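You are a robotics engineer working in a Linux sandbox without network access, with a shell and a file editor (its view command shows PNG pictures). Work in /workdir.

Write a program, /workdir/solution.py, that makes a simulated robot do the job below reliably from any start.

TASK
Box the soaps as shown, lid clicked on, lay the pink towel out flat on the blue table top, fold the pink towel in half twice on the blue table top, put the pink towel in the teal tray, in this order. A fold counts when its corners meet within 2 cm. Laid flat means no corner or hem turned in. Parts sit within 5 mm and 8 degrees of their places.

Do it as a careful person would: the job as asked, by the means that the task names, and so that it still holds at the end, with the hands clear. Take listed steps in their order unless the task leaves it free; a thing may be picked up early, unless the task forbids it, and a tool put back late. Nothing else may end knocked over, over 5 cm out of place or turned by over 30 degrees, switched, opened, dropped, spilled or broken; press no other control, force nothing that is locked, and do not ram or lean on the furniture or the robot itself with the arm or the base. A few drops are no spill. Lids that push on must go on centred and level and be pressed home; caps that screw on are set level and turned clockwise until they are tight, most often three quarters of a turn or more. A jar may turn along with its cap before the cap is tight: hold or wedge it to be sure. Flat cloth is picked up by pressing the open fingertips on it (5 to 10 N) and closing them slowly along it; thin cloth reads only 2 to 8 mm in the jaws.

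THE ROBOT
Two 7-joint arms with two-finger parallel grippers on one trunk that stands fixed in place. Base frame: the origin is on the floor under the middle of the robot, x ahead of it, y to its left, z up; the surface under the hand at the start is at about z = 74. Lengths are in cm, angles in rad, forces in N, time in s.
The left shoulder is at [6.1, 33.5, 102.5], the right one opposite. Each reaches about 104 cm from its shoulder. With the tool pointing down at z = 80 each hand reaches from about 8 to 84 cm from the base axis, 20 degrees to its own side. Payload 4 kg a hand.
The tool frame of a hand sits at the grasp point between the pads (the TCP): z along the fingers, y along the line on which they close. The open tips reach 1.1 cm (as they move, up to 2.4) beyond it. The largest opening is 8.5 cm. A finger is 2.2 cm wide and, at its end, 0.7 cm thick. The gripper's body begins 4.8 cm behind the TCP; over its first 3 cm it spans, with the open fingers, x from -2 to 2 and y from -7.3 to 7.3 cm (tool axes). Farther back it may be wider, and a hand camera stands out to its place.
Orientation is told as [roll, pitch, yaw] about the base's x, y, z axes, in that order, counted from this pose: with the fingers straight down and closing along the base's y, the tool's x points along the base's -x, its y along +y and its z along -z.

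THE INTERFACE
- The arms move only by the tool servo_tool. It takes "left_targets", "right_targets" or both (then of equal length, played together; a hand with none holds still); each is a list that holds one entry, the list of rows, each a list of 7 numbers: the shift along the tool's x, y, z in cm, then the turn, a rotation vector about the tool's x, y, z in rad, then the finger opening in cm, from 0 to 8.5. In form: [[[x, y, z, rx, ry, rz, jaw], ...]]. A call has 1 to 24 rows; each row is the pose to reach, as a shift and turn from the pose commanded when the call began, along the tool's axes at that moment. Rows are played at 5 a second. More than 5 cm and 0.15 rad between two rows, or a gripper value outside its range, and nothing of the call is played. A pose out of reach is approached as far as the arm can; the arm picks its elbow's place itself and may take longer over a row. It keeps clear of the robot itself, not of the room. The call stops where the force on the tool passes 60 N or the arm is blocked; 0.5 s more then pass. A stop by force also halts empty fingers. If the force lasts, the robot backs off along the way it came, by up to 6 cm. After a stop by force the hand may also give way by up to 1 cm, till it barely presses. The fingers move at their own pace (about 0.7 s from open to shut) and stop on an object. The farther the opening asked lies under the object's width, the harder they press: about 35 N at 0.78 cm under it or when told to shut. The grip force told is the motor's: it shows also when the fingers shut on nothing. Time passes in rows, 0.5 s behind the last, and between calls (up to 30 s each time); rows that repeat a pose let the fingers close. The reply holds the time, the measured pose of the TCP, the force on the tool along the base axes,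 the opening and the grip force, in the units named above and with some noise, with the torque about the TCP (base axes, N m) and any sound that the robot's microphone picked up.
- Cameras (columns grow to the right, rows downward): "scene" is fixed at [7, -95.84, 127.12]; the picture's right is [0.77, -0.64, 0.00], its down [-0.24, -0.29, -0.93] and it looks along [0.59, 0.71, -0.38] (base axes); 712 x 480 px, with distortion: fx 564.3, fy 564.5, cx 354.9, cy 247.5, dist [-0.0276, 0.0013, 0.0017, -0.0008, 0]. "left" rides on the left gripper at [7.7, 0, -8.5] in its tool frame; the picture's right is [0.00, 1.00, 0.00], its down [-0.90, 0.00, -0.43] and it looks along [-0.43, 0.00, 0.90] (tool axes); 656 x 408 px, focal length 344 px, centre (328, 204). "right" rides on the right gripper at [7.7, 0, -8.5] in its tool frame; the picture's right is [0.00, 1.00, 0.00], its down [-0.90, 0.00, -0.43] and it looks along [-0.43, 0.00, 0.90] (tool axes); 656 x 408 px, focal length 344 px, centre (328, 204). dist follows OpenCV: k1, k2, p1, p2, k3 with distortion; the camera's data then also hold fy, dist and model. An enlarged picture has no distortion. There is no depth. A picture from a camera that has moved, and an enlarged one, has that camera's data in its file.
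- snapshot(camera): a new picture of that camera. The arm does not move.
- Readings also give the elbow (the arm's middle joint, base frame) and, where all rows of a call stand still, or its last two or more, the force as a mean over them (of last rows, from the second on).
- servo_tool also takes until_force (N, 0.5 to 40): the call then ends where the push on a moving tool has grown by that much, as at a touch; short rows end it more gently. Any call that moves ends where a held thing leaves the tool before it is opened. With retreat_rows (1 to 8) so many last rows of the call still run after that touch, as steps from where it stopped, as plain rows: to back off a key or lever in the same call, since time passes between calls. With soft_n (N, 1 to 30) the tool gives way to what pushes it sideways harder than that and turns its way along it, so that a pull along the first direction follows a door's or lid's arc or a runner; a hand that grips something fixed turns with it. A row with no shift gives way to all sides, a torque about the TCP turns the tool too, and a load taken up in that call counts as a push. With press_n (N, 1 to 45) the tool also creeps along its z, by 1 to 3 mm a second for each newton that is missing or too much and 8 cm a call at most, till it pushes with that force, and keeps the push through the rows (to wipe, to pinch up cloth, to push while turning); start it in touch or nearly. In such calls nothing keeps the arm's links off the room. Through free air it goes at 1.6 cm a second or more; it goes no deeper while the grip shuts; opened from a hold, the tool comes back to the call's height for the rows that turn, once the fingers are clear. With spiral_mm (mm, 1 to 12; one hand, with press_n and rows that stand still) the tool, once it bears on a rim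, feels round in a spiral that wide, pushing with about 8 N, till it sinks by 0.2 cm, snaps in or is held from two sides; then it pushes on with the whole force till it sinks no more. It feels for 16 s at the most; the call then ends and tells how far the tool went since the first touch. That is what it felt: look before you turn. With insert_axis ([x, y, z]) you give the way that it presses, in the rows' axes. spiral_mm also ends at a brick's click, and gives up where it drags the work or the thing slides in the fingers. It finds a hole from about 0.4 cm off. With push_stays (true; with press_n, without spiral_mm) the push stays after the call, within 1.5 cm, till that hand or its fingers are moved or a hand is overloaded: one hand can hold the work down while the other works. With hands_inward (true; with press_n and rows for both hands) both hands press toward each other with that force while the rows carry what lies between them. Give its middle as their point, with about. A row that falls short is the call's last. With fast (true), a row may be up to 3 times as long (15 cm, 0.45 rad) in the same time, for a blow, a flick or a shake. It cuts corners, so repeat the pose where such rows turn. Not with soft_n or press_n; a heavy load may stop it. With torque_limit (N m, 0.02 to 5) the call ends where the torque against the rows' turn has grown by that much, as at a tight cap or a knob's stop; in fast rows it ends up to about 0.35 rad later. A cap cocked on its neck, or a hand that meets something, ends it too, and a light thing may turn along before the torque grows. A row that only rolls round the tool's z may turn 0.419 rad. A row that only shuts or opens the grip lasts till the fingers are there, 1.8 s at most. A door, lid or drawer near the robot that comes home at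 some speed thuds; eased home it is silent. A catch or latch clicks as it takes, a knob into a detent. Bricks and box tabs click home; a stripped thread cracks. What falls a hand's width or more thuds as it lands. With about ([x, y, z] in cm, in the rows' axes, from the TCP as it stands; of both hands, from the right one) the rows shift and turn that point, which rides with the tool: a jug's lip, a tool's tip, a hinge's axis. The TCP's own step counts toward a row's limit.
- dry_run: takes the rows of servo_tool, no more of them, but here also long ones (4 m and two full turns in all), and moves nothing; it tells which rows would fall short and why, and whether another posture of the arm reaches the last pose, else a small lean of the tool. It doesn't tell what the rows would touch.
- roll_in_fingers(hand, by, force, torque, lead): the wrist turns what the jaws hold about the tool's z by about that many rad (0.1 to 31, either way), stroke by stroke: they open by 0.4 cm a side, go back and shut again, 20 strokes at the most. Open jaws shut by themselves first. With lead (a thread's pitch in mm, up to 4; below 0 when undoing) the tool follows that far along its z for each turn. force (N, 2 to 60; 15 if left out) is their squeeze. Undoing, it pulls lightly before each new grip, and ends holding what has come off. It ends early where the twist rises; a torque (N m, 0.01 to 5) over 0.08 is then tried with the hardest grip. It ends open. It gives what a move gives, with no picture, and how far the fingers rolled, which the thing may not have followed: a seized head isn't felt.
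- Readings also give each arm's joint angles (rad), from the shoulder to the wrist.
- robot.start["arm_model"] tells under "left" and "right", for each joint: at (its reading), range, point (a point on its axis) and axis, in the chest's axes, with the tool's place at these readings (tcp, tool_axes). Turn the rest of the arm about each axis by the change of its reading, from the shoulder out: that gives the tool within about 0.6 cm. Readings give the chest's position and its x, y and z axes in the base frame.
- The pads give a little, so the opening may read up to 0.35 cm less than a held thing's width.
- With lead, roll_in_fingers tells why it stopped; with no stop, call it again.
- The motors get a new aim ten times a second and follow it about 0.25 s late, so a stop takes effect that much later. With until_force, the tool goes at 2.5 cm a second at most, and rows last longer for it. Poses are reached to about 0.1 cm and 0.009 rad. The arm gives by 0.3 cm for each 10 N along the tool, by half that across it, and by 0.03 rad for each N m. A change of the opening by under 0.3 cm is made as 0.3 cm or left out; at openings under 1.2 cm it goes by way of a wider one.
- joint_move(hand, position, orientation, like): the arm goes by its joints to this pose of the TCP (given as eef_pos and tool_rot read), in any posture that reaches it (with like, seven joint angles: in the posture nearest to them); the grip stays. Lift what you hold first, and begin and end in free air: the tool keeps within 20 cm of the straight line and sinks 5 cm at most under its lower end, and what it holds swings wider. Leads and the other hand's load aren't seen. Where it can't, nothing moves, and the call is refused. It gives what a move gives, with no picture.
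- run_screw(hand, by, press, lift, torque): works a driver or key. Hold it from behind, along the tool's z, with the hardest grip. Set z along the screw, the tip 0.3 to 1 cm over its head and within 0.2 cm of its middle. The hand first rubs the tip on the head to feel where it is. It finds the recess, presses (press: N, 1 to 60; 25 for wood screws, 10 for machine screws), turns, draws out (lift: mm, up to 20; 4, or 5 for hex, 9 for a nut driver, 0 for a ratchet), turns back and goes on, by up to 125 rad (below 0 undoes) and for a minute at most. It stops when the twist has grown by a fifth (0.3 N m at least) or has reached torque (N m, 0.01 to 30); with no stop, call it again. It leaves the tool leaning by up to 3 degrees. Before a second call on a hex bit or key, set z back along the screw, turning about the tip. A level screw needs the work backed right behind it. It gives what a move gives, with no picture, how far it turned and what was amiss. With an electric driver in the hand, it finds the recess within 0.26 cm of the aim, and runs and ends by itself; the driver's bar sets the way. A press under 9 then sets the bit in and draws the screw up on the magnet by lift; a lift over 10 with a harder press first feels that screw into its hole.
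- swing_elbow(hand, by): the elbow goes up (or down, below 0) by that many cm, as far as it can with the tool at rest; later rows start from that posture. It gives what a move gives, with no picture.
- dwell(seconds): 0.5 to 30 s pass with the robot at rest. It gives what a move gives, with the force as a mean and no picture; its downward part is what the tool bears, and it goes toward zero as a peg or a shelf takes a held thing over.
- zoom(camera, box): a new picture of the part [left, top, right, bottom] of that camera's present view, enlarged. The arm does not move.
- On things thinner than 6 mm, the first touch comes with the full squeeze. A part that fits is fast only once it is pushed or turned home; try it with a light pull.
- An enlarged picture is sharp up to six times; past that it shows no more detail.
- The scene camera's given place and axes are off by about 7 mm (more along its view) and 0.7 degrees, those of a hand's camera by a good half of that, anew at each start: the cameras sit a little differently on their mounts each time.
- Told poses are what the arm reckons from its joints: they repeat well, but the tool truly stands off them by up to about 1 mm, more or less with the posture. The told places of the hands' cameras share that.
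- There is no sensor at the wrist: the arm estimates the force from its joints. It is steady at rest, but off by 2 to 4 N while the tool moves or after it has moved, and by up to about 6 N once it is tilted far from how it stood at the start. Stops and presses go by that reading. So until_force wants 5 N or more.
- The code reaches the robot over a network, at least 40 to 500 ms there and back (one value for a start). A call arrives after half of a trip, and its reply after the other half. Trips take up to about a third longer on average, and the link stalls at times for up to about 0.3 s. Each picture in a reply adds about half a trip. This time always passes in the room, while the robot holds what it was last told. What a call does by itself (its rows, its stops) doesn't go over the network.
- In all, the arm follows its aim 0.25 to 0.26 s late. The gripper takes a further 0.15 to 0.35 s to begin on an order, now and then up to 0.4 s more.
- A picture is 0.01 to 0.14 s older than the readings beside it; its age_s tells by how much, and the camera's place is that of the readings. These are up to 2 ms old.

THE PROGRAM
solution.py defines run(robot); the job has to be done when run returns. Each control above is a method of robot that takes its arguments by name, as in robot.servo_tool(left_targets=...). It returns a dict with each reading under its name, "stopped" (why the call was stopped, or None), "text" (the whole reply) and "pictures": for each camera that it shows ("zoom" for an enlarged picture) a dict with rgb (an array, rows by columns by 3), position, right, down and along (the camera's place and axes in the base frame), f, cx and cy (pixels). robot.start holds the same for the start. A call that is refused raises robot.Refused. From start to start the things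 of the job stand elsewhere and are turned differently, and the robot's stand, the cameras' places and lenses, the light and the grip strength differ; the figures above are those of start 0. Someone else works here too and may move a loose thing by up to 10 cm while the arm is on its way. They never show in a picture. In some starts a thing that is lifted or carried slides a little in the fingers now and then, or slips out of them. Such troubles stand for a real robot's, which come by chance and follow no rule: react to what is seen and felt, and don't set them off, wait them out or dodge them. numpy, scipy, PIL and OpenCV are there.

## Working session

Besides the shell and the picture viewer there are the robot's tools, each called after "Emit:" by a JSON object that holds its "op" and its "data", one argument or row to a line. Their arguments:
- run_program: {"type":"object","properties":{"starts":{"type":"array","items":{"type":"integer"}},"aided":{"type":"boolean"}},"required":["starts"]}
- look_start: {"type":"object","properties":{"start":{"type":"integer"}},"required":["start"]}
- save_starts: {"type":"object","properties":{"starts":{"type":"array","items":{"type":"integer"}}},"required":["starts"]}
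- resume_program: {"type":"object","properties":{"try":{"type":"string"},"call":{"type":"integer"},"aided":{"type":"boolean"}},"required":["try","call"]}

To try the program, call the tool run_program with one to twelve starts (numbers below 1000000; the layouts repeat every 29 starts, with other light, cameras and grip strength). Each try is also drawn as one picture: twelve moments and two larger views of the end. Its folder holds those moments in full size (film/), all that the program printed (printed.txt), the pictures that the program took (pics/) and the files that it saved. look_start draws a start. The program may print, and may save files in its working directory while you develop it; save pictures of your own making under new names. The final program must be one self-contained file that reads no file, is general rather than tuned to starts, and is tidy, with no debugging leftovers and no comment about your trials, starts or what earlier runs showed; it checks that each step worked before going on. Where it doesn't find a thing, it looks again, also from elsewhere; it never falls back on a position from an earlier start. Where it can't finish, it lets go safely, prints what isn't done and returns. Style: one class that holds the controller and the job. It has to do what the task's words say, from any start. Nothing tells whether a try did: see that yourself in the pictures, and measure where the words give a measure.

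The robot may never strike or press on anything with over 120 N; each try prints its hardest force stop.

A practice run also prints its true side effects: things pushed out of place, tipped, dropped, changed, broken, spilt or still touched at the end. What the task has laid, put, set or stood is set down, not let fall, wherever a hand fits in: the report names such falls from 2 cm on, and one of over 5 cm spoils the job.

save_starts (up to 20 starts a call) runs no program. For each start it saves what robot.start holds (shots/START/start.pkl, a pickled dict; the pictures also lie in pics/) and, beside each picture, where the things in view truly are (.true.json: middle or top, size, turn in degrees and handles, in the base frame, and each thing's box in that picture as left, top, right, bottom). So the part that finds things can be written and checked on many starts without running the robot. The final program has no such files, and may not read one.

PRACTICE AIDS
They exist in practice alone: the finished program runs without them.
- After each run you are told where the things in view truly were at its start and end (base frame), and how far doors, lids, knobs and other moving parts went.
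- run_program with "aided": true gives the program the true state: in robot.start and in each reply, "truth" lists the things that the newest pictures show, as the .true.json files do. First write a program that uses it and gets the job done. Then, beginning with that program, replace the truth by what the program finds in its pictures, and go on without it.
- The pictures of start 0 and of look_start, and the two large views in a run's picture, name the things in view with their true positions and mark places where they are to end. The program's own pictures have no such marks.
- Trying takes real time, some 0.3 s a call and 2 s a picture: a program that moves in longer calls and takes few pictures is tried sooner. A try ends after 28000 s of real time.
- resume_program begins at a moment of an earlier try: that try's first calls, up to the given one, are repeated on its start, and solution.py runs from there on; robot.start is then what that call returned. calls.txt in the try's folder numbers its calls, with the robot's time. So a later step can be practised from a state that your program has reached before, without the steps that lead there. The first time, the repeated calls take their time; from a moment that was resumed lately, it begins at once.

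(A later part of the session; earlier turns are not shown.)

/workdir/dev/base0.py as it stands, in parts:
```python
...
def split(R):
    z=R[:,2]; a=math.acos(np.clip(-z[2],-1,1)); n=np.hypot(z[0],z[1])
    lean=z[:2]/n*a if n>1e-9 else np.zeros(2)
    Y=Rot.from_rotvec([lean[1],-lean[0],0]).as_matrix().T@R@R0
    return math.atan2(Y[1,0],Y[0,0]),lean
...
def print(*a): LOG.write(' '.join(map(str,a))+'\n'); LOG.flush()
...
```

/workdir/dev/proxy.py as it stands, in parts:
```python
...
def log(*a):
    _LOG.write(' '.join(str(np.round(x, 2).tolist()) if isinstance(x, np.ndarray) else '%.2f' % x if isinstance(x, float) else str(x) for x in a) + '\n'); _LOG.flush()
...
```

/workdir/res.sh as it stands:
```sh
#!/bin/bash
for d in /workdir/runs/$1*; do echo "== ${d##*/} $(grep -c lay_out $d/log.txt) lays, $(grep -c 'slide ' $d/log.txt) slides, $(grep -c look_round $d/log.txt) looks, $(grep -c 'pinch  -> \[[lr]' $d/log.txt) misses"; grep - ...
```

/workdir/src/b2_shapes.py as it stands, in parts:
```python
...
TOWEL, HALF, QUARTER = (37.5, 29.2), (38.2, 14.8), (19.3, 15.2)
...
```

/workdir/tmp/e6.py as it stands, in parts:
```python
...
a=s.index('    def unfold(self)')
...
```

```bash
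cd /workdir && cat src/c_motion.py src/e_survey.py
```

```text
class SoapAndTowelJob:
    def __init__(self, robot):
        self.robot = robot
        self.reading = dict(robot.start)
        self.jaw = {hand: OPEN for hand in HANDS}
        chest = np.array(robot.start["chest position"])
        self.cast, self.stalk = {}, {}
        self.mount = {hand: np.zeros(6) for hand in HANDS}
        self.sounds = ""
        self.steps_done = self.attempt = 0
        self.table = self.leaflet = self.dish = self.tray = None
        self.loose, self.seated = [], []
        self.held = self.grip = self.grip_seen = self.view = None
        self.lane = 4.0     # the y of the towel's middle when it is laid out
        self.cloth = self.clutter = np.zeros((0, 2))
        self.shoulder = {hand: chest + [6.1, 33.3 * SIDE[hand], 0] for hand in HANDS}

    # ------------------------------------------------------------------ arms

    def call(self, control, **arguments):
        reply = getattr(self.robot, control)(**arguments)
        self.reading.update(reply)
        return reply

    def position(self, hand):
        return np.array(self.reading[hand + "_eef_pos"], float)

    def axes(self, hand):
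        return Rotation.from_euler("xyz", self.reading[hand + "_tool_rot"]).as_matrix() @ POINTING_DOWN

    def tool(self, hand):
        return frame(self.position(hand), self.axes(hand))

    def width(self, hand):
        return self.reading[hand + "_gripper_width"]

    def easy_yaw(self, hand, point):
        """The yaw that leaves the last joint in the middle of its range."""
        return PI + bearing(np.asarray(point[:2]) - self.shoulder[hand][:2])

    def pose(self, hand):
        position, (yaw, lean) = self.position(hand), yaw_and_lean(self.axes(hand))
        wound = self.easy_yaw(hand, position) - SIDE[hand] * self.reading[hand + "_joint angles"][6]
        return np.array([*position, nearest(yaw, wound), *lean, self.jaw[hand]])

    def reaches(self, hand, point, lean=UPRIGHT):
        wrist = np.asarray(point) - WRIST * tool_axes(0, lean)[:, 2]
        return np.linalg.norm(wrist - self.shoulder[hand]) <= REACH

    def drawn_in(self, hand, point, lean):
        """The point, moved level toward the shoulder as far as the hand needs to get there."""
        inward = np.array([*unit((self.shoulder[hand] - point)[:2]), 0])
        return next((point + inward * step for step in np.arange(0, 6, 0.5) if self.reaches(hand, point + inward * step, lean)), point)

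    def lean_to_reach(self, hand, point):
        """The least outward lean with which the hand gets there."""
        outward = unit((np.asarray(point) - self.shoulder[hand])[:2])
        return next((outward * lean for lean in np.arange(0, 0.9, 0.05) if self.reaches(hand, point, outward * lean)),
                    outward * 0.9)

    def move(self, ways, pace=4.0, rows=1, rest=0, **options):
        """Leads the hands through their waypoints together; tells whether they got to the end.

        A waypoint may give "at" or "by", "yaw", "lean" and "jaw"; the rest stays as it is.
        """
        stops = {hand: [self.pose(hand)] for hand in ways}
        for hand, way in ways.items():
            for waypoint in way:
                pose = stops[hand][-1].copy()
                pose[:3] = waypoint.get("at", pose[:3] + waypoint.get("by", 0.0))
                if "yaw" in waypoint:
                    pose[3] = nearest(waypoint["yaw"], self.easy_yaw(hand, pose))
                pose[4:6] = waypoint.get("lean", pose[4:6])
                pose[6] = self.jaw[hand] = float(np.clip(waypoint.get("jaw", pose[6]), 0, OPEN))
                stops[hand].append(pose)
        stops = np.array(list(stops.values()))
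        track = []
        for start, end in zip(stops.swapaxes(0, 1), stops.swapaxes(0, 1)[1:]):
            change = end - start
            shift = np.linalg.norm(change[:, :3], axis=1).max()
            twist = (abs(change[:, 3]) + np.linalg.norm(change[:, 4:6], axis=1)).max()
            count = max(rows, math.ceil(shift / pace), math.ceil(twist / 0.13))
            track += [start + change * k / count for k in range(1, count + 1)]
        track += [track[-1]] * rest
        for first in range(0, len(track), 24):
            targets = {hand + "_targets": [[self.row(hand, poses[k]) for poses in track[first:first + 24]]]
                       for k, hand in enumerate(ways)}
            reply = self.call("servo_tool", **targets, **options)
            self.sounds += str(reply.get("heard") or "")
            if reply["stopped"] or any("out of reach" in key for key in reply):
                return False
        return True

    def row(self, hand, pose):
        back = self.axes(hand).T
        twist = Rotation.from_matrix(back @ tool_axes(pose[3], pose[4:6])).as_rotvec()
        shift = back @ (pose[:3] - self.position(hand))
        return [float(value) for value in (*shift, *twist, np.clip(pose[6], 0, OPEN))]

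    def go(self, hand, *way, **options):
        return self.move({hand: way}, **options)

    def bear_down(self, hands, force):
        """Lets the hands sink till they rest on something; gives the reading that means this force there."""
        force += max(0.0, *(self.reading[hand + "_force"][2] - 1 for hand in hands))
        for _ in range(8):
            before = {hand: self.position(hand)[2] for hand in hands}
            self.move({hand: [{}] for hand in hands}, rows=7, press_n=force)
            if all(before[hand] - self.position(hand)[2] < 0.2 for hand in hands):
                break
        return force

    def settle_posture(self, hand, point, yaw=PI, lean=UPRIGHT):
        """Goes to a pose high in free air by the joints, into the posture with the elbow on top."""
        pan = self.easy_yaw(hand, point) - PI
        roll = nearest(yaw, pan + PI) - pan - PI
        like = [-SIDE[hand] * pan, 0.3, 0.0, 1.7, 0.0, 1.1, -SIDE[hand] * roll]
        orientation = Rotation.from_matrix(tool_axes(yaw, lean) @ POINTING_DOWN).as_euler("xyz")
        try:
            self.call("joint_move", hand=hand, position=[float(value) for value in point],
                      orientation=orientation.tolist(), like=[float(value) for value in like])
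        except self.robot.Refused:
            self.go(hand, dict(at=point, yaw=yaw, lean=lean))

    def is_wound_up(self, hand):
        angles = self.reading[hand + "_joint angles"]
        return abs(angles[2]) > 1.5 or abs(angles[4]) > 1.7 or angles[5] < 0

    def rise(self, hand, height):
        if self.position(hand)[2] < height - 0.3:
            point = [*self.position(hand)[:2], height]
            lean = self.pose(hand)[4:6]
            self.go(hand, dict(at=point, lean=lean if self.reaches(hand, point, lean) else self.lean_to_reach(hand, point)))

    def stand_by(self, hand):
        """Takes the empty hand out of the way, to its own side."""
        self.rise(hand, 86)
        point = [46, 38 * SIDE[hand], 99]
        self.travel(hand, point, PI, jaw=OPEN)
        if self.is_wound_up(hand):
            self.settle_posture(hand, point)

    def get_ready(self, hand, height=86.0):
        """Lifts the empty hand, and mends the arm's posture where that has left the wrist near its stops."""
        self.rise(hand, height)
        if self.is_wound_up(hand):
            self.stand_by(hand)

    # ------------------------------------------------------------------ room to move

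    def leaflet_room(self, points):
        slope = math.atan2(*LEAFLET_HULL[2, ::2])
        card = self.leaflet @ nudge([0, 0, 0, 0, slope, 0]) @ nudge([6, 0, 14.9, 0, 0, 0])
        return box_distance(card, [6, 21, 14.9], points)

    def room(self, points, besides=(), cloth=True):
        """From these points to the nearest thing on the table."""
        points = np.asarray(points, float)
        gaps = [self.leaflet_room(points)]
        for thing in self.loose + [self.dish, self.tray]:
            if thing is not None and not any(thing is other for other in (self.held, *besides)):
                size = KINDS[thing.kind].size + [0, 0, 1.2 * (thing.kind == "dish")]
                gaps.append(box_distance(thing.frame @ nudge([0, 0, size[2] / 2, 0, 0, 0]), size / 2, points))
        for spots, height, margin in [(self.clutter, 3.8, 0.0)] + [(self.cloth, 4.5, 0.6)] * cloth:
            if len(spots):
                across = KDTree(spots).query(points[:, :2])[0]
                gaps.append(np.hypot(across, np.maximum(points[:, 2] - TABLE - height, 0)) - margin)
        return np.min(gaps, axis=0)

    def hand_room(self, point, yaw, lean, jaw, **ignored):
        balls = np.vstack([HAND_BALLS, np.pad(np.concatenate(fingers(jaw)), ((0, 0), (0, 1)))])
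        tool = frame(point, tool_axes(yaw, lean))
        return (self.room(carry(tool, balls[:, :3]), **ignored) - balls[:, 3]).min()

    def travel(self, hand, point, yaw, lean=UPRIGHT, jaw=None, besides=(), **options):
        """Goes to a pose by the first of a few ways that keeps the hand clear, and a part that it holds."""
        start = self.pose(hand)
        goal = np.array([*point, nearest(yaw, self.easy_yaw(hand, point)), *lean, start[6] if jaw is None else jaw])
        inward = [-12, 0, 0, 0, 0, 0, 0]
        ways = [[goal], [np.r_[goal[:3], start[3], goal[4:]], goal], [np.r_[start[:3], goal[3], start[4:]], goal],
                [start + inward, goal], [goal + inward, goal], [start + inward, goal + inward, goal]]

        def room(way):
            gaps = [1.5]
            for pose in np.concatenate([np.linspace(a, b, 9)[1:] for a, b in zip([start] + way, way)])[:-1]:
                gaps.append(self.hand_room(pose[:3], pose[3], pose[4:6], pose[6], besides=besides, cloth=False))
                if self.held is not None:
                    place = frame(pose[:3], tool_axes(pose[3], pose[4:6])) @ self.grip
                    gaps.append(self.leaflet_room(self.footprint(self.held, place)).min())
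            return min(gaps)

        way = ways[0] if room(ways[0]) >= 1.5 else max(ways, key=room)
        return self.go(hand, *[dict(at=pose[:3], yaw=pose[3], lean=pose[4:6], jaw=pose[6]) for pose in way], **options)

    def overlook(self, hand, point, height=104.0, lean=0.42):
        """A view from above, with this point on the table in the part that the fingers leave free."""
        x = point[0] - (lean - 0.15) * (height - 63)
        too_far = max(x - self.table.near - 26, 0)
        self.get_ready(hand)
        self.travel(hand, [x - too_far, point[1], height], PI, (lean + min(too_far / 55, 0.3), 0), OPEN)
        return self.look(hand)

    # ------------------------------------------------------------------ survey

    def survey(self):
        """Finds everything on the table, if need be in a second round of views from farther out."""
        stations = [((37, 24, 104), PI, 0.42), ((50, 29, 102), 1.5 * PI, 0), ((50, 21, 102), 0.5 * PI, 0),
                    ((60, 24, 107), PI, 0.55)]
        for aside in (0, 10):
            views = {hand: [] for hand in HANDS}
            self.leaflet = None
            for hand in HANDS:
                self.settle_posture(hand, [44, 26 * SIDE[hand], 104])
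            for (x, y, z), yaw, lean in stations:
                self.move({hand: [dict(at=[x, (y + aside) * SIDE[hand], z], yaw=yaw * SIDE[hand], lean=(lean, 0), jaw=OPEN)]
                           for hand in HANDS})
                for hand in HANDS:
                    views[hand].append(self.look(hand))
            self.study(views["left"], views["right"])
            if self.leaflet is not None and self.dish and self.tray:
                return
        raise RuntimeError("the leaflet, the soap dish or the tray is not to be seen")

    def study(self, left, right):
        """Finds the things in these views, and from their outlines how the cameras truly sit on the hands."""
        far = [left[-1], right[-1]]
        self.find_table(left + right)
        self.find_leaflet(far)
        if self.leaflet is None:
            return
        for view in left + right:
            self.hide(view, carry(self.leaflet, LEAFLET_HULL), 0.8)
        for least_match in (0.15, 0.4):
            self.find_parts(left, least_match)
            self.tray = next(iter(self.spot(right, "tray", 1, least_match=least_match)), None)
            for views, things in ((left, self.loose + [self.dish]), (right, [self.tray])):
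                if any(things):
                    self.fit(views, list(filter(None, things)), reaches=(14, 10, 6, 3, 2), calibrate=views[0].hand)
        self.find_table(left + right)
        self.find_leaflet(far)
        self.map_cloth(left + right)

    def find_table(self, views):
        cells = self.cells((15, -85), (70, 85), TABLE)
        top = largest(ndimage.binary_opening(self.vote(views, ["blue", "teal", "pink", "yellow", "green"], cells) > 0.2, iterations=2))
        if not top.any():
            raise RuntimeError("the blue table top is not to be seen")
        x, y = np.where(top, cells[..., 0], np.nan), np.where(top, cells[..., 1], np.nan)
        rows, columns = top.any(axis=1), top.any(axis=0)
        self.table = Record(near=np.percentile(np.nanmin(x[:, columns], axis=0), 30),
                            left=np.percentile(np.nanmax(y[rows], axis=1), 70),
                            right=np.percentile(np.nanmin(y[rows], axis=1), 30))

    def find_leaflet(self, views):
        """Its foot is the long straight front of the largest white patch."""
        views = [Record(**dict(vars(view), hidden=view.bare)) for view in views]
        cells = self.cells((self.table.near + 20, self.table.right), (self.table.near + 66, self.table.left), TABLE)
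        paper = largest(ndimage.binary_opening(self.vote(views, ["white", "yellow", "green"], cells) > -0.1, iterations=2)
                        & (self.vote(views, [], cells) < 0))
        first, columns = paper.argmax(axis=0), np.arange(paper.shape[1])
        margin = ndimage.binary_dilation(self.vote(views, ["white"], cells) > -0.1, iterations=1)
        front = cells[first, columns, :2][paper.any(axis=0) & margin[first, columns]]
        if len(front) > 60:
            lines = [(yaw, abs((front - point) @ heading(yaw)) < 0.6)
                     for yaw in np.arange(-0.6, 0.6, 0.015) for point in front[::8]]
            yaw, on_line = max(lines, key=lambda line: line[1].sum())
            self.leaflet = lying(front[on_line][[0, -1]].mean(axis=0), yaw)

    def check_leaflet(self):
        """The leaflet may have been moved, and it is the one tall thing that the hands come near."""
        self.find_leaflet([self.overlook("left", (self.table.near + 38, max(self.leaflet[1, 3], 0) + 4), 107, 0.55)])

    def find_parts(self, views, least_match=0.4):
        """Notes the dish and the parts that do not sit in it."""
        self.dish = next(iter(self.spot(views, "dish", 1, least_match=least_match)), self.dish)
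        parts = [part for name, count in (("grid", 1), ("soap", 2), ("lid", 1))
                 for part in self.spot(views, name, count, least_match=least_match)]
        self.loose = [part for part in parts if self.dish is None or not any(
            part.kind == name and np.linalg.norm(carry(self.dish.frame, seat)[:2] - part.frame[:2, 3]) < 2
            for name, seat in self.seated)]

    def map_cloth(self, views):
        cells = self.cells((self.table.near, self.table.right), (self.table.near + 55, self.table.left), TABLE + 1.5)[::4, ::4]
        self.cloth = cells[self.vote(views, ["pink"], cells) > 0.1, :2]

    def views_round(self):
        return [self.overlook("left", (self.table.near + x, y), height, lean)
                for x, y, height, lean in ((14, 28, 104, 0.42), (40, 22, 107, 0.55), (56, 36, 107, 0.55))]

    def look_round(self):
        """Looks for the parts anew, from above."""
        self.keeping_ends(self.find_parts, self.views_round())
```

```bash
cd /workdir && W=170 ./res.sh 058 | head -150; ls; ls runs 2>/dev/null | tail -5
```

```text
== 058_start101 5 lays, 1 slides, 0 looks, 1 misses
FLAT open 1.00 top 74.70 t 428
HALF True gaps [0.8,0.4] est [1.0,0.9] L,R [[-0.4,-0.7],[0.2,-0.4]] crept [[0.2,0.1],[-0.3,-0.3]]
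QUARTER False gap 1.52 est [1.4] o/u/l [[-0.1,-1.4],[0.8,-1.0],[0.5,0.0]] z [2.1,1.6,1.3,0.3]
FLAT open 1.00 top 75.30 t 784
HALF True gaps [1.3,0.6] est [1.5,0.7] L,R [[-0.4,-1.2],[0.5,-0.3]] crept [[-0.1,0.1],[0.3,-0.2]]
QUARTER False gap 2.01 est [1.9] o/u/l [[0.5,-1.3],[1.8,-0.9],[0.4,-0.4]] z [2.3,1.2,0.9,0.4]
FLAT open 1.00 top 74.90 t 1105
HALF True gaps [1.4,1.0] est [1.4,1.0] L,R [[-0.3,-1.4],[0.9,-0.4]] crept [[0.1,-0.4],[0.5,-0.4]]
QUARTER True gap 1.28 est [1.5] o/u/l [[0.0,-1.1],[0.8,-1.0],[0.4,-0.8]] z [2.5,1.6,1.0,0.3]
FINAL True gap 0.81 est [0.6] o/u/l [[0.5,-0.0],[0.8,-0.2],[0.7,-0.5]] z [2.9,2.0,1.4,0.7]
  area 0.92 lean 0.60 rim [-3.1,-3.4,-2.9,-3.0]
END 07:30:03 1307.20 1530 steps 4
== 058_start87 5 lays, 1 slides, 3 looks, 0 misses
FLAT open 1.00 top 74.80 t 448
HALF True gaps [1.3,0.9] est [1.6,1.0] L,R [[0.6,-1.2],[0.9,0.1]] crept [[-0.1,0.1],[-0.4,-0.0]]
QUARTER True gap 1.96 est [1.3] o/u/l [[-0.7,-0.6],[0.4,-1.9],[-0.2,-1.0]] z [2.3,1.2,1.0,0.5]
FINAL False gap 2.02 est [1.1] o/u/l [[-1.0,0.2],[0.1,-1.5],[-0.1,-0.8]] z [2.9,2.1,1.5,0.9]
  area 0.92 lean 0.60 rim [-2.4,-2.6,-3.4,-4.1]
FLAT open 1.00 top 74.70 t 1090
HALF True gaps [0.9,0.9] est [1.1,1.2] L,R [[0.1,-0.9],[0.9,0.2]] crept [[0.1,-0.5],[-0.1,-0.6]]
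QUARTER True gap 1.42 est [1.6] o/u/l [[-0.9,-1.1],[0.2,-1.2],[-0.2,-0.7]] z [2.2,1.5,1.0,0.3]
FINAL True gap 0.85 est [1.1] o/u/l [[-0.3,-0.5],[0.5,-0.6],[0.4,-0.3]] z [2.7,2.0,1.4,0.7]
  area 0.88 lean 0.60 rim [-2.3,-2.0,-1.7,-2.1]
END 07:28:42 1288.40 1451 steps 4
== 058_start88 3 lays, 1 slides, 1 looks, 0 misses
FLAT open 1.00 top 74.80 t 377
HALF True gaps [1.2,1.0] est [1.5,1.1] L,R [[0.1,-1.2],[0.9,-0.5]] crept [[0.0,-0.5],[1.0,-0.6]]
QUARTER False gap 1.77 est [1.7] o/u/l [[-0.1,-1.0],[1.3,-1.2],[0.5,-0.9]] z [2.2,1.3,0.9,0.6]
FLAT open 0.99 top 74.70 t 730
HALF True gaps [1.3,0.5] est [1.5,0.8] L,R [[-0.6,-1.1],[0.5,0.0]] crept [[0.0,0.1],[0.6,-0.4]]
QUARTER True gap 1.10 est [1.2] o/u/l [[0.1,-1.1],[0.3,-0.2],[-0.0,-0.5]] z [2.1,1.5,0.9,0.3]
FINAL True gap 0.61 est [0.4] o/u/l [[0.2,-0.3],[0.3,0.2],[0.3,-0.4]] z [2.5,1.9,1.4,0.7]
  area 0.93 lean 0.60 rim [-2.5,-3.1,-2.7,-2.9]
END 07:22:41 954.50 1121 steps 4
== 058_start89 3 lays, 0 slides, 0 looks, 0 misses
FLAT open 1.00 top 74.90 t 284
HALF True gaps [1.4,0.5] est [1.6,0.5] L,R [[-0.4,-1.3],[-0.0,-0.5]] crept [[0.4,0.2],[0.0,0.0]]
QUARTER False gap 1.65 est [1.7] o/u/l [[-0.2,-0.7],[1.4,-0.2],[0.4,0.0]] z [2.4,1.3,0.8,0.3]
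FLAT open 1.00 top 74.60 t 631
HALF True gaps [0.4,0.3] est [1.3,0.4] L,R [[-0.3,-0.2],[0.0,-0.3]] crept [[1.7,0.0],[0.2,0.3]]
QUARTER True gap 1.51 est [1.4] o/u/l [[-0.8,-0.1],[0.7,0.1],[0.3,0.1]] z [2.1,1.4,0.9,0.3]
FINAL True gap 1.26 est [1.1] o/u/l [[-0.6,0.6],[0.7,0.6],[0.6,0.2]] z [2.5,1.9,1.3,0.7]
  area 0.95 lean 0.46 rim [-3.4,-3.7,-4.1,-3.5]
END 07:21:06 829.70 992 steps 4
== 058_start90 5 lays, 0 slides, 1 looks, 0 misses
FLAT open 1.00 top 74.60 t 434
HALF False gaps [0.9,0.7] est [1.2] L,R [[-0.1,-0.9],[0.7,0.2]] crept [[1.6,0.6],[0.7,0.6]]
FLAT open 1.00 top 74.80 t 697
HALF True gaps [0.7,0.4] est [0.8,0.5] L,R [[0.1,-0.7],[0.1,-0.4]] crept [[0.4,-0.2],[-0.1,-0.3]]
QUARTER True gap 1.36 est [1.3] o/u/l [[-0.1,-1.0],[1.1,-0.8],[0.3,-0.1]] z [2.0,1.4,1.0,0.3]
FINAL True gap 1.40 est [1.2] o/u/l [[-0.3,-0.3],[1.1,-0.4],[0.5,0.2]] z [2.4,1.8,1.4,0.7]
  area 0.94 lean 0.60 rim [-3.3,-2.7,-2.9,-3.1]
END 07:20:53 905.00 1014 steps 4
== 058_start91 7 lays, 1 slides, 0 looks, 1 misses
FLAT open 1.00 top 74.80 t 280
HALF True gaps [1.4,0.2] est [1.7,0.4] L,R [[-0.3,-1.4],[0.2,-0.0]] crept [[0.5,0.4],[0.5,-0.1]]
QUARTER True gap 1.10 est [1.1] o/u/l [[-0.6,-0.4],[0.5,-0.4],[-0.1,-0.3]] z [2.2,1.4,0.9,0.3]
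FINAL False gap 1.56 est [1.3] o/u/l [[-1.0,0.5],[0.4,0.0],[-0.1,-0.2]] z [2.9,1.9,1.4,0.8]
  area 0.94 lean 0.50 rim [-2.4,-2.9,-3.0,-2.9]
FLAT open 1.00 top 75.40 t 706
HALF True gaps [1.7,0.4] est [1.8,0.9] L,R [[-0.6,-1.6],[-0.2,-0.4]] crept [[0.2,0.2],[-0.2,-0.1]]
QUARTER True gap 1.30 est [1.2] o/u/l [[0.4,-0.7],[1.2,-0.5],[0.3,0.3]] z [3.0,1.6,0.9,0.3]
UNF shape
FLAT open 1.00 top 74.80 t 1272
HALF True gaps [1.2,0.4] est [1.4,0.6] L,R [[0.1,-1.2],[-0.3,0.2]] crept [[0.3,0.3],[-0.0,-0.2]]
QUARTER True gap 1.70 est [1.6] o/u/l [[-0.4,-0.5],[0.9,-1.0],[-0.3,0.2]] z [2.4,1.2,0.9,0.4]
FINAL True gap 2.08 est [1.9] o/u/l [[-0.8,0.2],[1.1,-0.8],[-0.1,0.3]] z [2.8,1.4,1.3,0.8]
  area 0.97 lean 0.50 rim [-2.8,-2.9,-2.7,-3.7]
END 07:33:24 1473.30 1735 steps 4
== 058_start92 7 lays, 1 slides, 2 looks, 1 misses
FLAT open 1.00 top 74.60 t 531
HALF True gaps [1.0,0.2] est [1.0,0.3] L,R [[0.0,-1.0],[0.1,-0.2]] crept [[0.4,0.1],[0.8,-0.1]]
QUARTER False gap 1.22 est [1.2] o/u/l [[-0.5,-0.3],[0.7,-0.5],[0.1,-0.1]] z [2.4,1.3,0.9,0.3]
FLAT open 1.00 top 75.30 t 837
HALF True gaps [1.1,0.3] est [1.3,0.5] L,R [[-0.9,-0.7],[-0.2,-0.2]] crept [[-0.1,-0.3],[0.3,-0.2]]
QUARTER False gap 1.97 est [2.1] o/u/l [[-0.9,-0.7],[0.9,0.1],[0.1,0.3]] z [2.6,1.6,0.9,0.3]
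FLAT open 1.00 top 74.80 t 1336
HALF True gaps [1.1,0.5] est [1.3,0.4] L,R [[-0.5,-1.0],[-0.5,-0.0]] crept [[0.3,0.2],[0.5,-0.3]]
QUARTER True gap 0.94 est [1.0] o/u/l [[-0.2,-0.2],[0.6,0.3],[0.1,0.5]] z [2.5,1.4,0.9,0.3]
FINAL True gap 0.71 est [0.5] o/u/l [[-0.1,0.3],[0.5,0.5],[0.3,0.4]] z [2.9,1.8,1.2,0.7]
  area 0.94 lean 0.60 rim [-3.3,-3.4,-3.8,-3.5]
END 07:35:31 1551.80 1890 steps 4
== 058_start93 5 lays, 0 slides, 0 looks, 1 misses
FLAT open 1.00 top 75.20 t 337
HALF True gaps [0.9,0.3] est [1.2,0.4] L,R [[-0.3,-0.9],[-0.1,0.3]] crept [[0.7,0.3],[-0.6,0.2]]
QUARTER False gap 1.58 est [1.6] o/u/l [[-0.3,-1.0],[1.0,-0.8],[-0.3,0.1]] z [2.7,0.9,0.9,0.3]
FLAT open 1.00 top 74.90 t 729
HALF True gaps [1.2,0.3] est [1.6,0.6] L,R [[-0.1,-1.2],[0.2,-0.2]] crept [[-0.5,-0.1],[-0.2,-0.4]]
QUARTER False gap 1.58 est [1.8] o/u/l [[-0.7,-1.2],[0.8,-0.7],[-0.0,-0.1]] z [3.2,1.1,0.9,0.3]
FLAT open 1.00 top 74.70 t 1094
HALF True gaps [1.3,0.4] est [1.6,0.5] L,R [[-0.5,-1.2],[0.3,-0.3]] crept [[0.7,0.5],[-0.5,0.4]]
QUARTER True gap 1.22 est [1.3] o/u/l [[-0.3,-1.0],[0.9,-0.8],[0.3,-0.2]] z [2.3,1.3,1.0,0.4]
FINAL True gap 1.49 est [1.3] o/u/l [[-0.7,-0.2],[0.7,-0.5],[0.3,-0.1]] z [3.1,1.9,1.4,0.7]
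  area 0.96 lean 0.53 rim [-2.9,-2.7,-2.8,-3.2]
END 07:30:03 1303.20 1529 steps 4
== 058_start94 10 lays, 1 slides, 0 looks, 0 misses
FLAT open 1.00 top 75.20 t 350
HALF False gaps [1.3,0.2] est [1.4] L,R [[-0.6,-1.1],[-0.1,-0.2]] crept [[-0.2,-0.1],[0.1,-0.4]]
FLAT open 1.00 top 74.90 t 1126
HALF False gaps [1.6,0.3] est [2.1] L,R [[-0.0,-1.6],[0.2,-0.2]] crept [[0.0,0.1],[-0.1,-0.0]]
FLAT open 1.00 top 74.80 t 1381
HALF True gaps [0.8,0.8] est [1.2,0.5] L,R [[-0.0,-0.8],[0.7,-0.4]] crept [[-0.4,0.0],[-0.1,0.4]]
QUARTER False gap 1.68 est [2.1] o/u/l [[-0.5,-1.3],[1.1,-0.8],[0.3,-0.4]] z [3.0,1.1,0.8,0.3]
END 07:36:05 1567.20 1924 steps 2
== 058_start96 10 lays, 0 slides, 0 looks, 0 misses
FLAT open 1.00 top 74.70 t 334
HALF True gaps [1.4,0.3] est [1.6,0.6] L,R [[-0.7,-1.2],[0.2,-0.2]] crept [[0.3,-0.2],[0.3,-0.2]]
QUARTER False gap 1.60 est [1.5] o/u/l [[-1.3,-0.2],[0.3,-0.3],[0.2,-0.3]] z [2.2,1.6,1.0,0.3]
FLAT open 1.00 top 74.80 t 1007
HALF True gaps [1.3,0.8] est [1.5,0.8] L,R [[-0.6,-1.2],[0.4,-0.7]] crept [[0.1,-0.3],[0.4,-0.3]]
QUARTER False gap 3.42 est [3.7] o/u/l [[-2.6,-0.9],[0.8,-0.5],[0.4,-0.4]] z [3.6,1.4,0.8,0.3]
FLAT open 1.00 top 74.90 t 1365
HALF True gaps [1.0,0.5] est [1.4,0.6] L,R [[-0.2,-1.0],[-0.4,-0.3]] crept [[0.2,-0.6],[0.2,-0.3]]
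QUARTER True gap 0.98 est [0.9] o/u/l [[-0.3,-0.0],[0.6,0.4],[0.4,0.4]] z [2.3,1.5,1.0,0.4]
FINAL True gap 0.94 est [0.8] o/u/l [[-0.4,0.7],[0.5,0.5],[0.3,0.2]] z [2.5,1.8,1.3,0.7]
  area 0.94 lean 0.52 rim [-3.3,-3.6,-3.7,-3.0]
END 07:37:01 1573.00 1981 steps 4
== 058_start97 5 lays, 0 slides, 0 looks, 0 misses
FLAT open 1.00 top 75.20 t 317
HALF True gaps [1.2,0.4] est [1.4,0.4] L,R [[-0.5,-1.1],[-0.3,-0.2]] crept [[0.2,0.2],[0.5,-0.3]]
QUARTER False gap 1.17 est [0.9] o/u/l [[-0.0,-0.4],[1.0,0.2],[0.1,0.3]] z [2.1,1.4,0.9,0.3]
FLAT open 1.00 top 75.00 t 693
HALF True gaps [1.2,0.9] est [1.6,0.8] L,R [[-0.2,-1.2],[0.7,-0.5]] crept [[0.1,0.1],[0.1,-0.2]]
QUARTER False gap 2.40 est [2.9] o/u/l [[1.3,-0.1],[2.3,-0.7],[0.5,-0.6]] z [2.6,0.5,0.8,0.5]
FLAT open 1.00 top 74.80 t 1012
HALF True gaps [1.2,0.5] est [1.5,0.5] L,R [[-0.6,-1.0],[-0.1,-0.5]] crept [[1.0,0.3],[0.2,0.2]]
QUARTER True gap 1.43 est [1.5] o/u/l [[-0.4,-0.0],[1.0,0.3],[0.5,0.1]] z [2.5,1.3,0.8,0.3]
FINAL True gap 2.00 est [1.9] o/u/l [[-1.3,0.9],[0.7,0.9],[0.2,0.3]] z [3.0,1.6,1.2,0.7]
  area 0.95 lean 0.42 rim [-2.9,-3.7,-3.5,-2.9]
END 07:29:15 1237.10 1513 steps 4
== 058_start98 10 lays, 0 slides, 1 looks, 4 misses
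FLAT open 1.00 top 74.70 t 465
HALF False gaps [1.2,0.5] est [1.2] L,R [[-0.7,-1.0],[0.4,-0.3]] crept [[1.1,-0.0],[0.4,-0.4]]
FLAT open 1.00 top 74.90 t 744
HALF True gaps [1.3,1.0] est [1.4,0.7] L,R [[-0.7,-1.1],[0.7,-0.7]] crept [[0.4,-0.5],[1.9,-0.1]]
QUARTER False gap 2.00 est [2.1] o/u/l [[-0.8,-1.8],[1.0,-1.0],[0.4,-0.2]] z [2.5,2.2,0.8,0.3]
FLAT open 1.00 top 74.80 t 1598
HALF True gaps [1.3,0.3] est [1.3,0.5] L,R [[-0.6,-1.2],[0.3,-0.1]] crept [[0.3,0.5],[0.5,-0.1]]
QUARTER False gap 2.02 est [1.8] o/u/l [[0.4,-1.8],[1.7,-1.1],[0.1,-0.3]] z [2.3,1.3,0.9,0.3]
END 07:39:55 1838.60 2121 steps 2
__pycache__
bak
dev
last.sh
lg.sh
mk.sh
pics
res.sh
runs
shots
solution.py
src
start0
tmp
tools_mont.py
v.sh
058_start93
058_start94
058_start96
058_start97
058_start98
```

```bash
cd /workdir && ls runs | cut -d_ -f1 | uniq -c | tail -22; cat > tmp/stats.py <<'E'
import re,glob,sys,json,numpy as np
rows=[]
for d in sorted(glob.glob('runs/*')):
    run=d.split('/')[1].split('_')[0]
    if not run.isdigit() or int(run)<int(sys.argv[1]) or (len(sys.argv)>2 and int(run)>int(sys.argv[2])): continue
    try: L=open(d+'/log.txt').read().split('\n')
    except: continue
    cur=None
    for l in L:
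        m=re.match(r'HALF (\w+) gaps (\S+) est (\S+) L,R (\S+) crept (\S+)',l)
        if m: cur=dict(d=d[5:],hok=m[1]=='True',hg=json.loads(m[2]),he=json.loads(m[3]),h=np.array(json.loads(m[4])),cr=np.array(json.loads(m[5]))); rows.append(cur)
        m=re.match(r'(QUARTER|EDGE|FINAL) (\w*) ?gap (\S+) est (\S+) o/u/l (\S+) z (\S+)',l)
        if m and cur is not None:
            k=m[1][0].lower(); cur[k+'ok']=m[2]=='True'; cur[k+'g']=float(m[3]); cur[k+'e']=(json.loads(m[4]) or [np.nan])[0]; cur[k]=np.array(json.loads(m[5])); cur[k+'z']=json.loads(m[6])
np.set_printoptions(precision=2,suppress=True,linewidth=170)
def ms(n,a): a=np.array(a); print(n,len(a),'mean',a.mean(0).ravel(),'sd',a.std(0).ravel())
if __name__=='__main__':
    H=[r for r in rows if abs(r['h']).max()<3]; ms('HALF L(depth,aside) R',[r['h'] for r in H]); ms(' gap,est L',[[r['hg'][0],r['he'][0]] for r in H if r['he']])
    Q=[r for r in rows if 'q' in r and r['qg']<4]; ms('QUARTER o u l',[r['q'] for r in Q]); ms(' gap, est-gap',[[r['qg'],r['qe']-r['qg']] for r in Q if r['qe']==r['qe']])
    F=[r for r in rows if 'f' in r and r['fg']<4]; ms('FINAL',[r['f'] for r in F]); ms(' shift',[r['f']-r['q'] for r in F]); ms(' gap, est-gap',[[r['fg'],r['fe']-r['fg']] for r in F if r['fe']==r['fe']])
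    X=np.array([[1,*r['h'].ravel()] for r in Q]); Y=np.array([r['q'].ravel() for r in Q]); B=np.linalg.lstsq(X,Y,rcond=None)[0]; print('regress on 1,Ld,La,Rd,Ra'); print(B); print('resid',(Y-X@B).std(0))
    print('q<1.65: %.2f  q<2 %.2f'%(np.mean([r['qg']<1.65 for r in Q]),np.mean([r['qg']<2 for r in Q])))
    print('final (gap,est)',sorted((r['fg'],r['fe']) for r in F)[::-1][:25])
E
for a in "58 58" "55 57" "48 54"; do echo "--- $a"; python3 tmp/stats.py $a; done
```

```text
      1 037
      1 038
      4 039
      4 040
      4 041
      1 042
      1 043
      1 044
      4 045
      4 046
      1 047
      1 048
      4 049
      4 050
      1 051
      1 052
      8 053
     12 054
     12 055
      1 056
      1 057
     12 058
--- 58 58
HALF L(depth,aside) R 32 mean [-0.32 -1.08  0.24 -0.23] sd [0.32 0.27 0.4  0.25]
 gap,est L 32 mean [1.17 1.41] sd [0.26 0.25]
QUARTER o u l 28 mean [-0.36 -0.78  0.93 -0.58  0.2  -0.18] sd [0.67 0.51 0.46 0.54 0.25 0.39]
 gap, est-gap 28 mean [1.6  0.01] sd [0.5  0.22]
FINAL 12 mean [-0.48  0.18  0.62 -0.11  0.27 -0.06] sd [0.5  0.43 0.29 0.66 0.26 0.37]
 shift 12 mean [-0.1   0.77 -0.05  0.41  0.15  0.13] sd [0.41 0.15 0.17 0.19 0.22 0.16]
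 gap, est-gap 12 mean [ 1.31 -0.21] sd [0.51 0.25]
regress on 1,Ld,La,Rd,Ra
[[-0.81 -0.58  0.47 -0.29  0.04  0.13]
 [ 0.2   0.51  0.09 -0.5  -0.03 -0.11]
 [-0.51 -0.07 -0.28  0.31  0.07  0.16]
 [-0.1  -0.77 -0.05 -0.81 -0.   -0.86]
 [ 0.04 -0.22 -0.79 -0.35 -0.88 -0.13]]
resid [0.65 0.42 0.41 0.31 0.1  0.1 ]
q<1.65: 0.61  q<2 0.82
final (gap,est) [(2.08, 1.9), (2.02, 1.1), (2.0, 1.9), (1.56, 1.3), (1.49, 1.3), (1.4, 1.2), (1.26, 1.1), (0.94, 0.8), (0.85, 1.1), (0.81, 0.6), (0.71, 0.5), (0.61, 0.4)]
--- 55 57
HALF L(depth,aside) R 22 mean [-0.3  -1.06 -0.19 -0.18] sd [0.46 0.23 0.62 0.22]
 gap,est L 22 mean [1.2  1.44] sd [0.19 0.35]
QUARTER o u l 20 mean [-0.8  -0.28  0.67 -0.11  0.1   0.32] sd [0.85 0.55 0.51 0.61 0.22 0.62]
 gap, est-gap 20 mean [1.77 0.07] sd [0.7  0.19]
FINAL 11 mean [-0.84  0.18  0.32  0.08  0.05  0.13] sd [0.75 0.36 0.65 0.54 0.33 0.27]
 shift 11 mean [-0.28  0.59 -0.29  0.29 -0.04  0.11] sd [0.67 0.16 0.43 0.17 0.34 0.12]
 gap, est-gap 11 mean [ 1.49 -0.06] sd [0.47 0.11]
regress on 1,Ld,La,Rd,Ra
[[-3.56  1.33 -0.52  0.82 -0.27 -0.1 ]
 [-0.32  0.61  0.14 -0.76 -0.15 -0.04]
 [-2.26  1.33 -0.95  1.13 -0.17 -0.09]
 [ 0.27 -0.32 -0.34 -0.32  0.11 -1.07]
 [-2.48  0.91 -0.93  0.54 -1.08 -0.04]]
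resid [0.71 0.43 0.39 0.32 0.06 0.09]
q<1.65: 0.55  q<2 0.80
final (gap,est) [(2.12, 2.0), (2.12, 1.9), (1.81, 1.7), (1.75, 1.6), (1.68, 1.7), (1.61, 1.6), (1.6, 1.4), (1.04, 1.2), (1.02, 1.0), (0.98, 0.9), (0.64, 0.7)]
--- 48 54
HALF L(depth,aside) R 50 mean [ 0.05 -1.3   0.42 -0.31] sd [0.49 0.32 0.67 0.33]
 gap,est L 50 mean [1.39 1.66] sd [0.32 0.34]
QUARTER o u l 33 mean [-0.25 -0.54  0.79 -0.7   0.28 -0.32] sd [0.59 0.58 0.59 0.61 0.32 0.64]
 gap, est-gap 33 mean [1.51 0.02] sd [0.54 0.5 ]
FINAL 25 mean [-0.47  0.42  0.36 -0.12  0.06 -0.12] sd [0.5  0.51 0.47 0.59 0.33 0.45]
 shift 25 mean [-0.11  0.87 -0.31  0.44 -0.18  0.18] sd [0.52 0.36 0.24 0.25 0.25 0.17]
 gap, est-gap 15 mean [1.3  0.12] sd [0.5  1.39]
regress on 1,Ld,La,Rd,Ra
[[-1.34 -0.02  0.05  0.2   0.03  0.11]
 [ 0.26  0.11  0.02 -0.56 -0.01 -0.07]
 [-0.7   0.11 -0.41  0.56  0.06  0.07]
 [-0.23 -0.46 -0.45 -0.22  0.06 -1.05]
 [-1.09  0.66 -1.25  0.51 -0.91 -0.11]]
resid [0.39 0.43 0.4  0.38 0.07 0.08]
q<1.65: 0.64  q<2 0.82
final (gap,est) [(2.38, 1.5), (2.22, nan), (1.98, nan), (1.98, nan), (1.94, 1.8), (1.86, 1.7), (1.65, 1.6), (1.63, 1.4), (1.61, nan), (1.6, 6.8), (1.53, nan), (1.3, 0.6), (1.24, nan), (1.14, 1.0), (1.12, nan), (1.04, nan), (1.04, nan), (1.0, 0.8), (0.99, 1.0), (0.98, nan), (0.92, 0.8), (0.92, 0.2), (0.85, 1.0), (0.85, 0.7), (0.5, 0.5)]
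```

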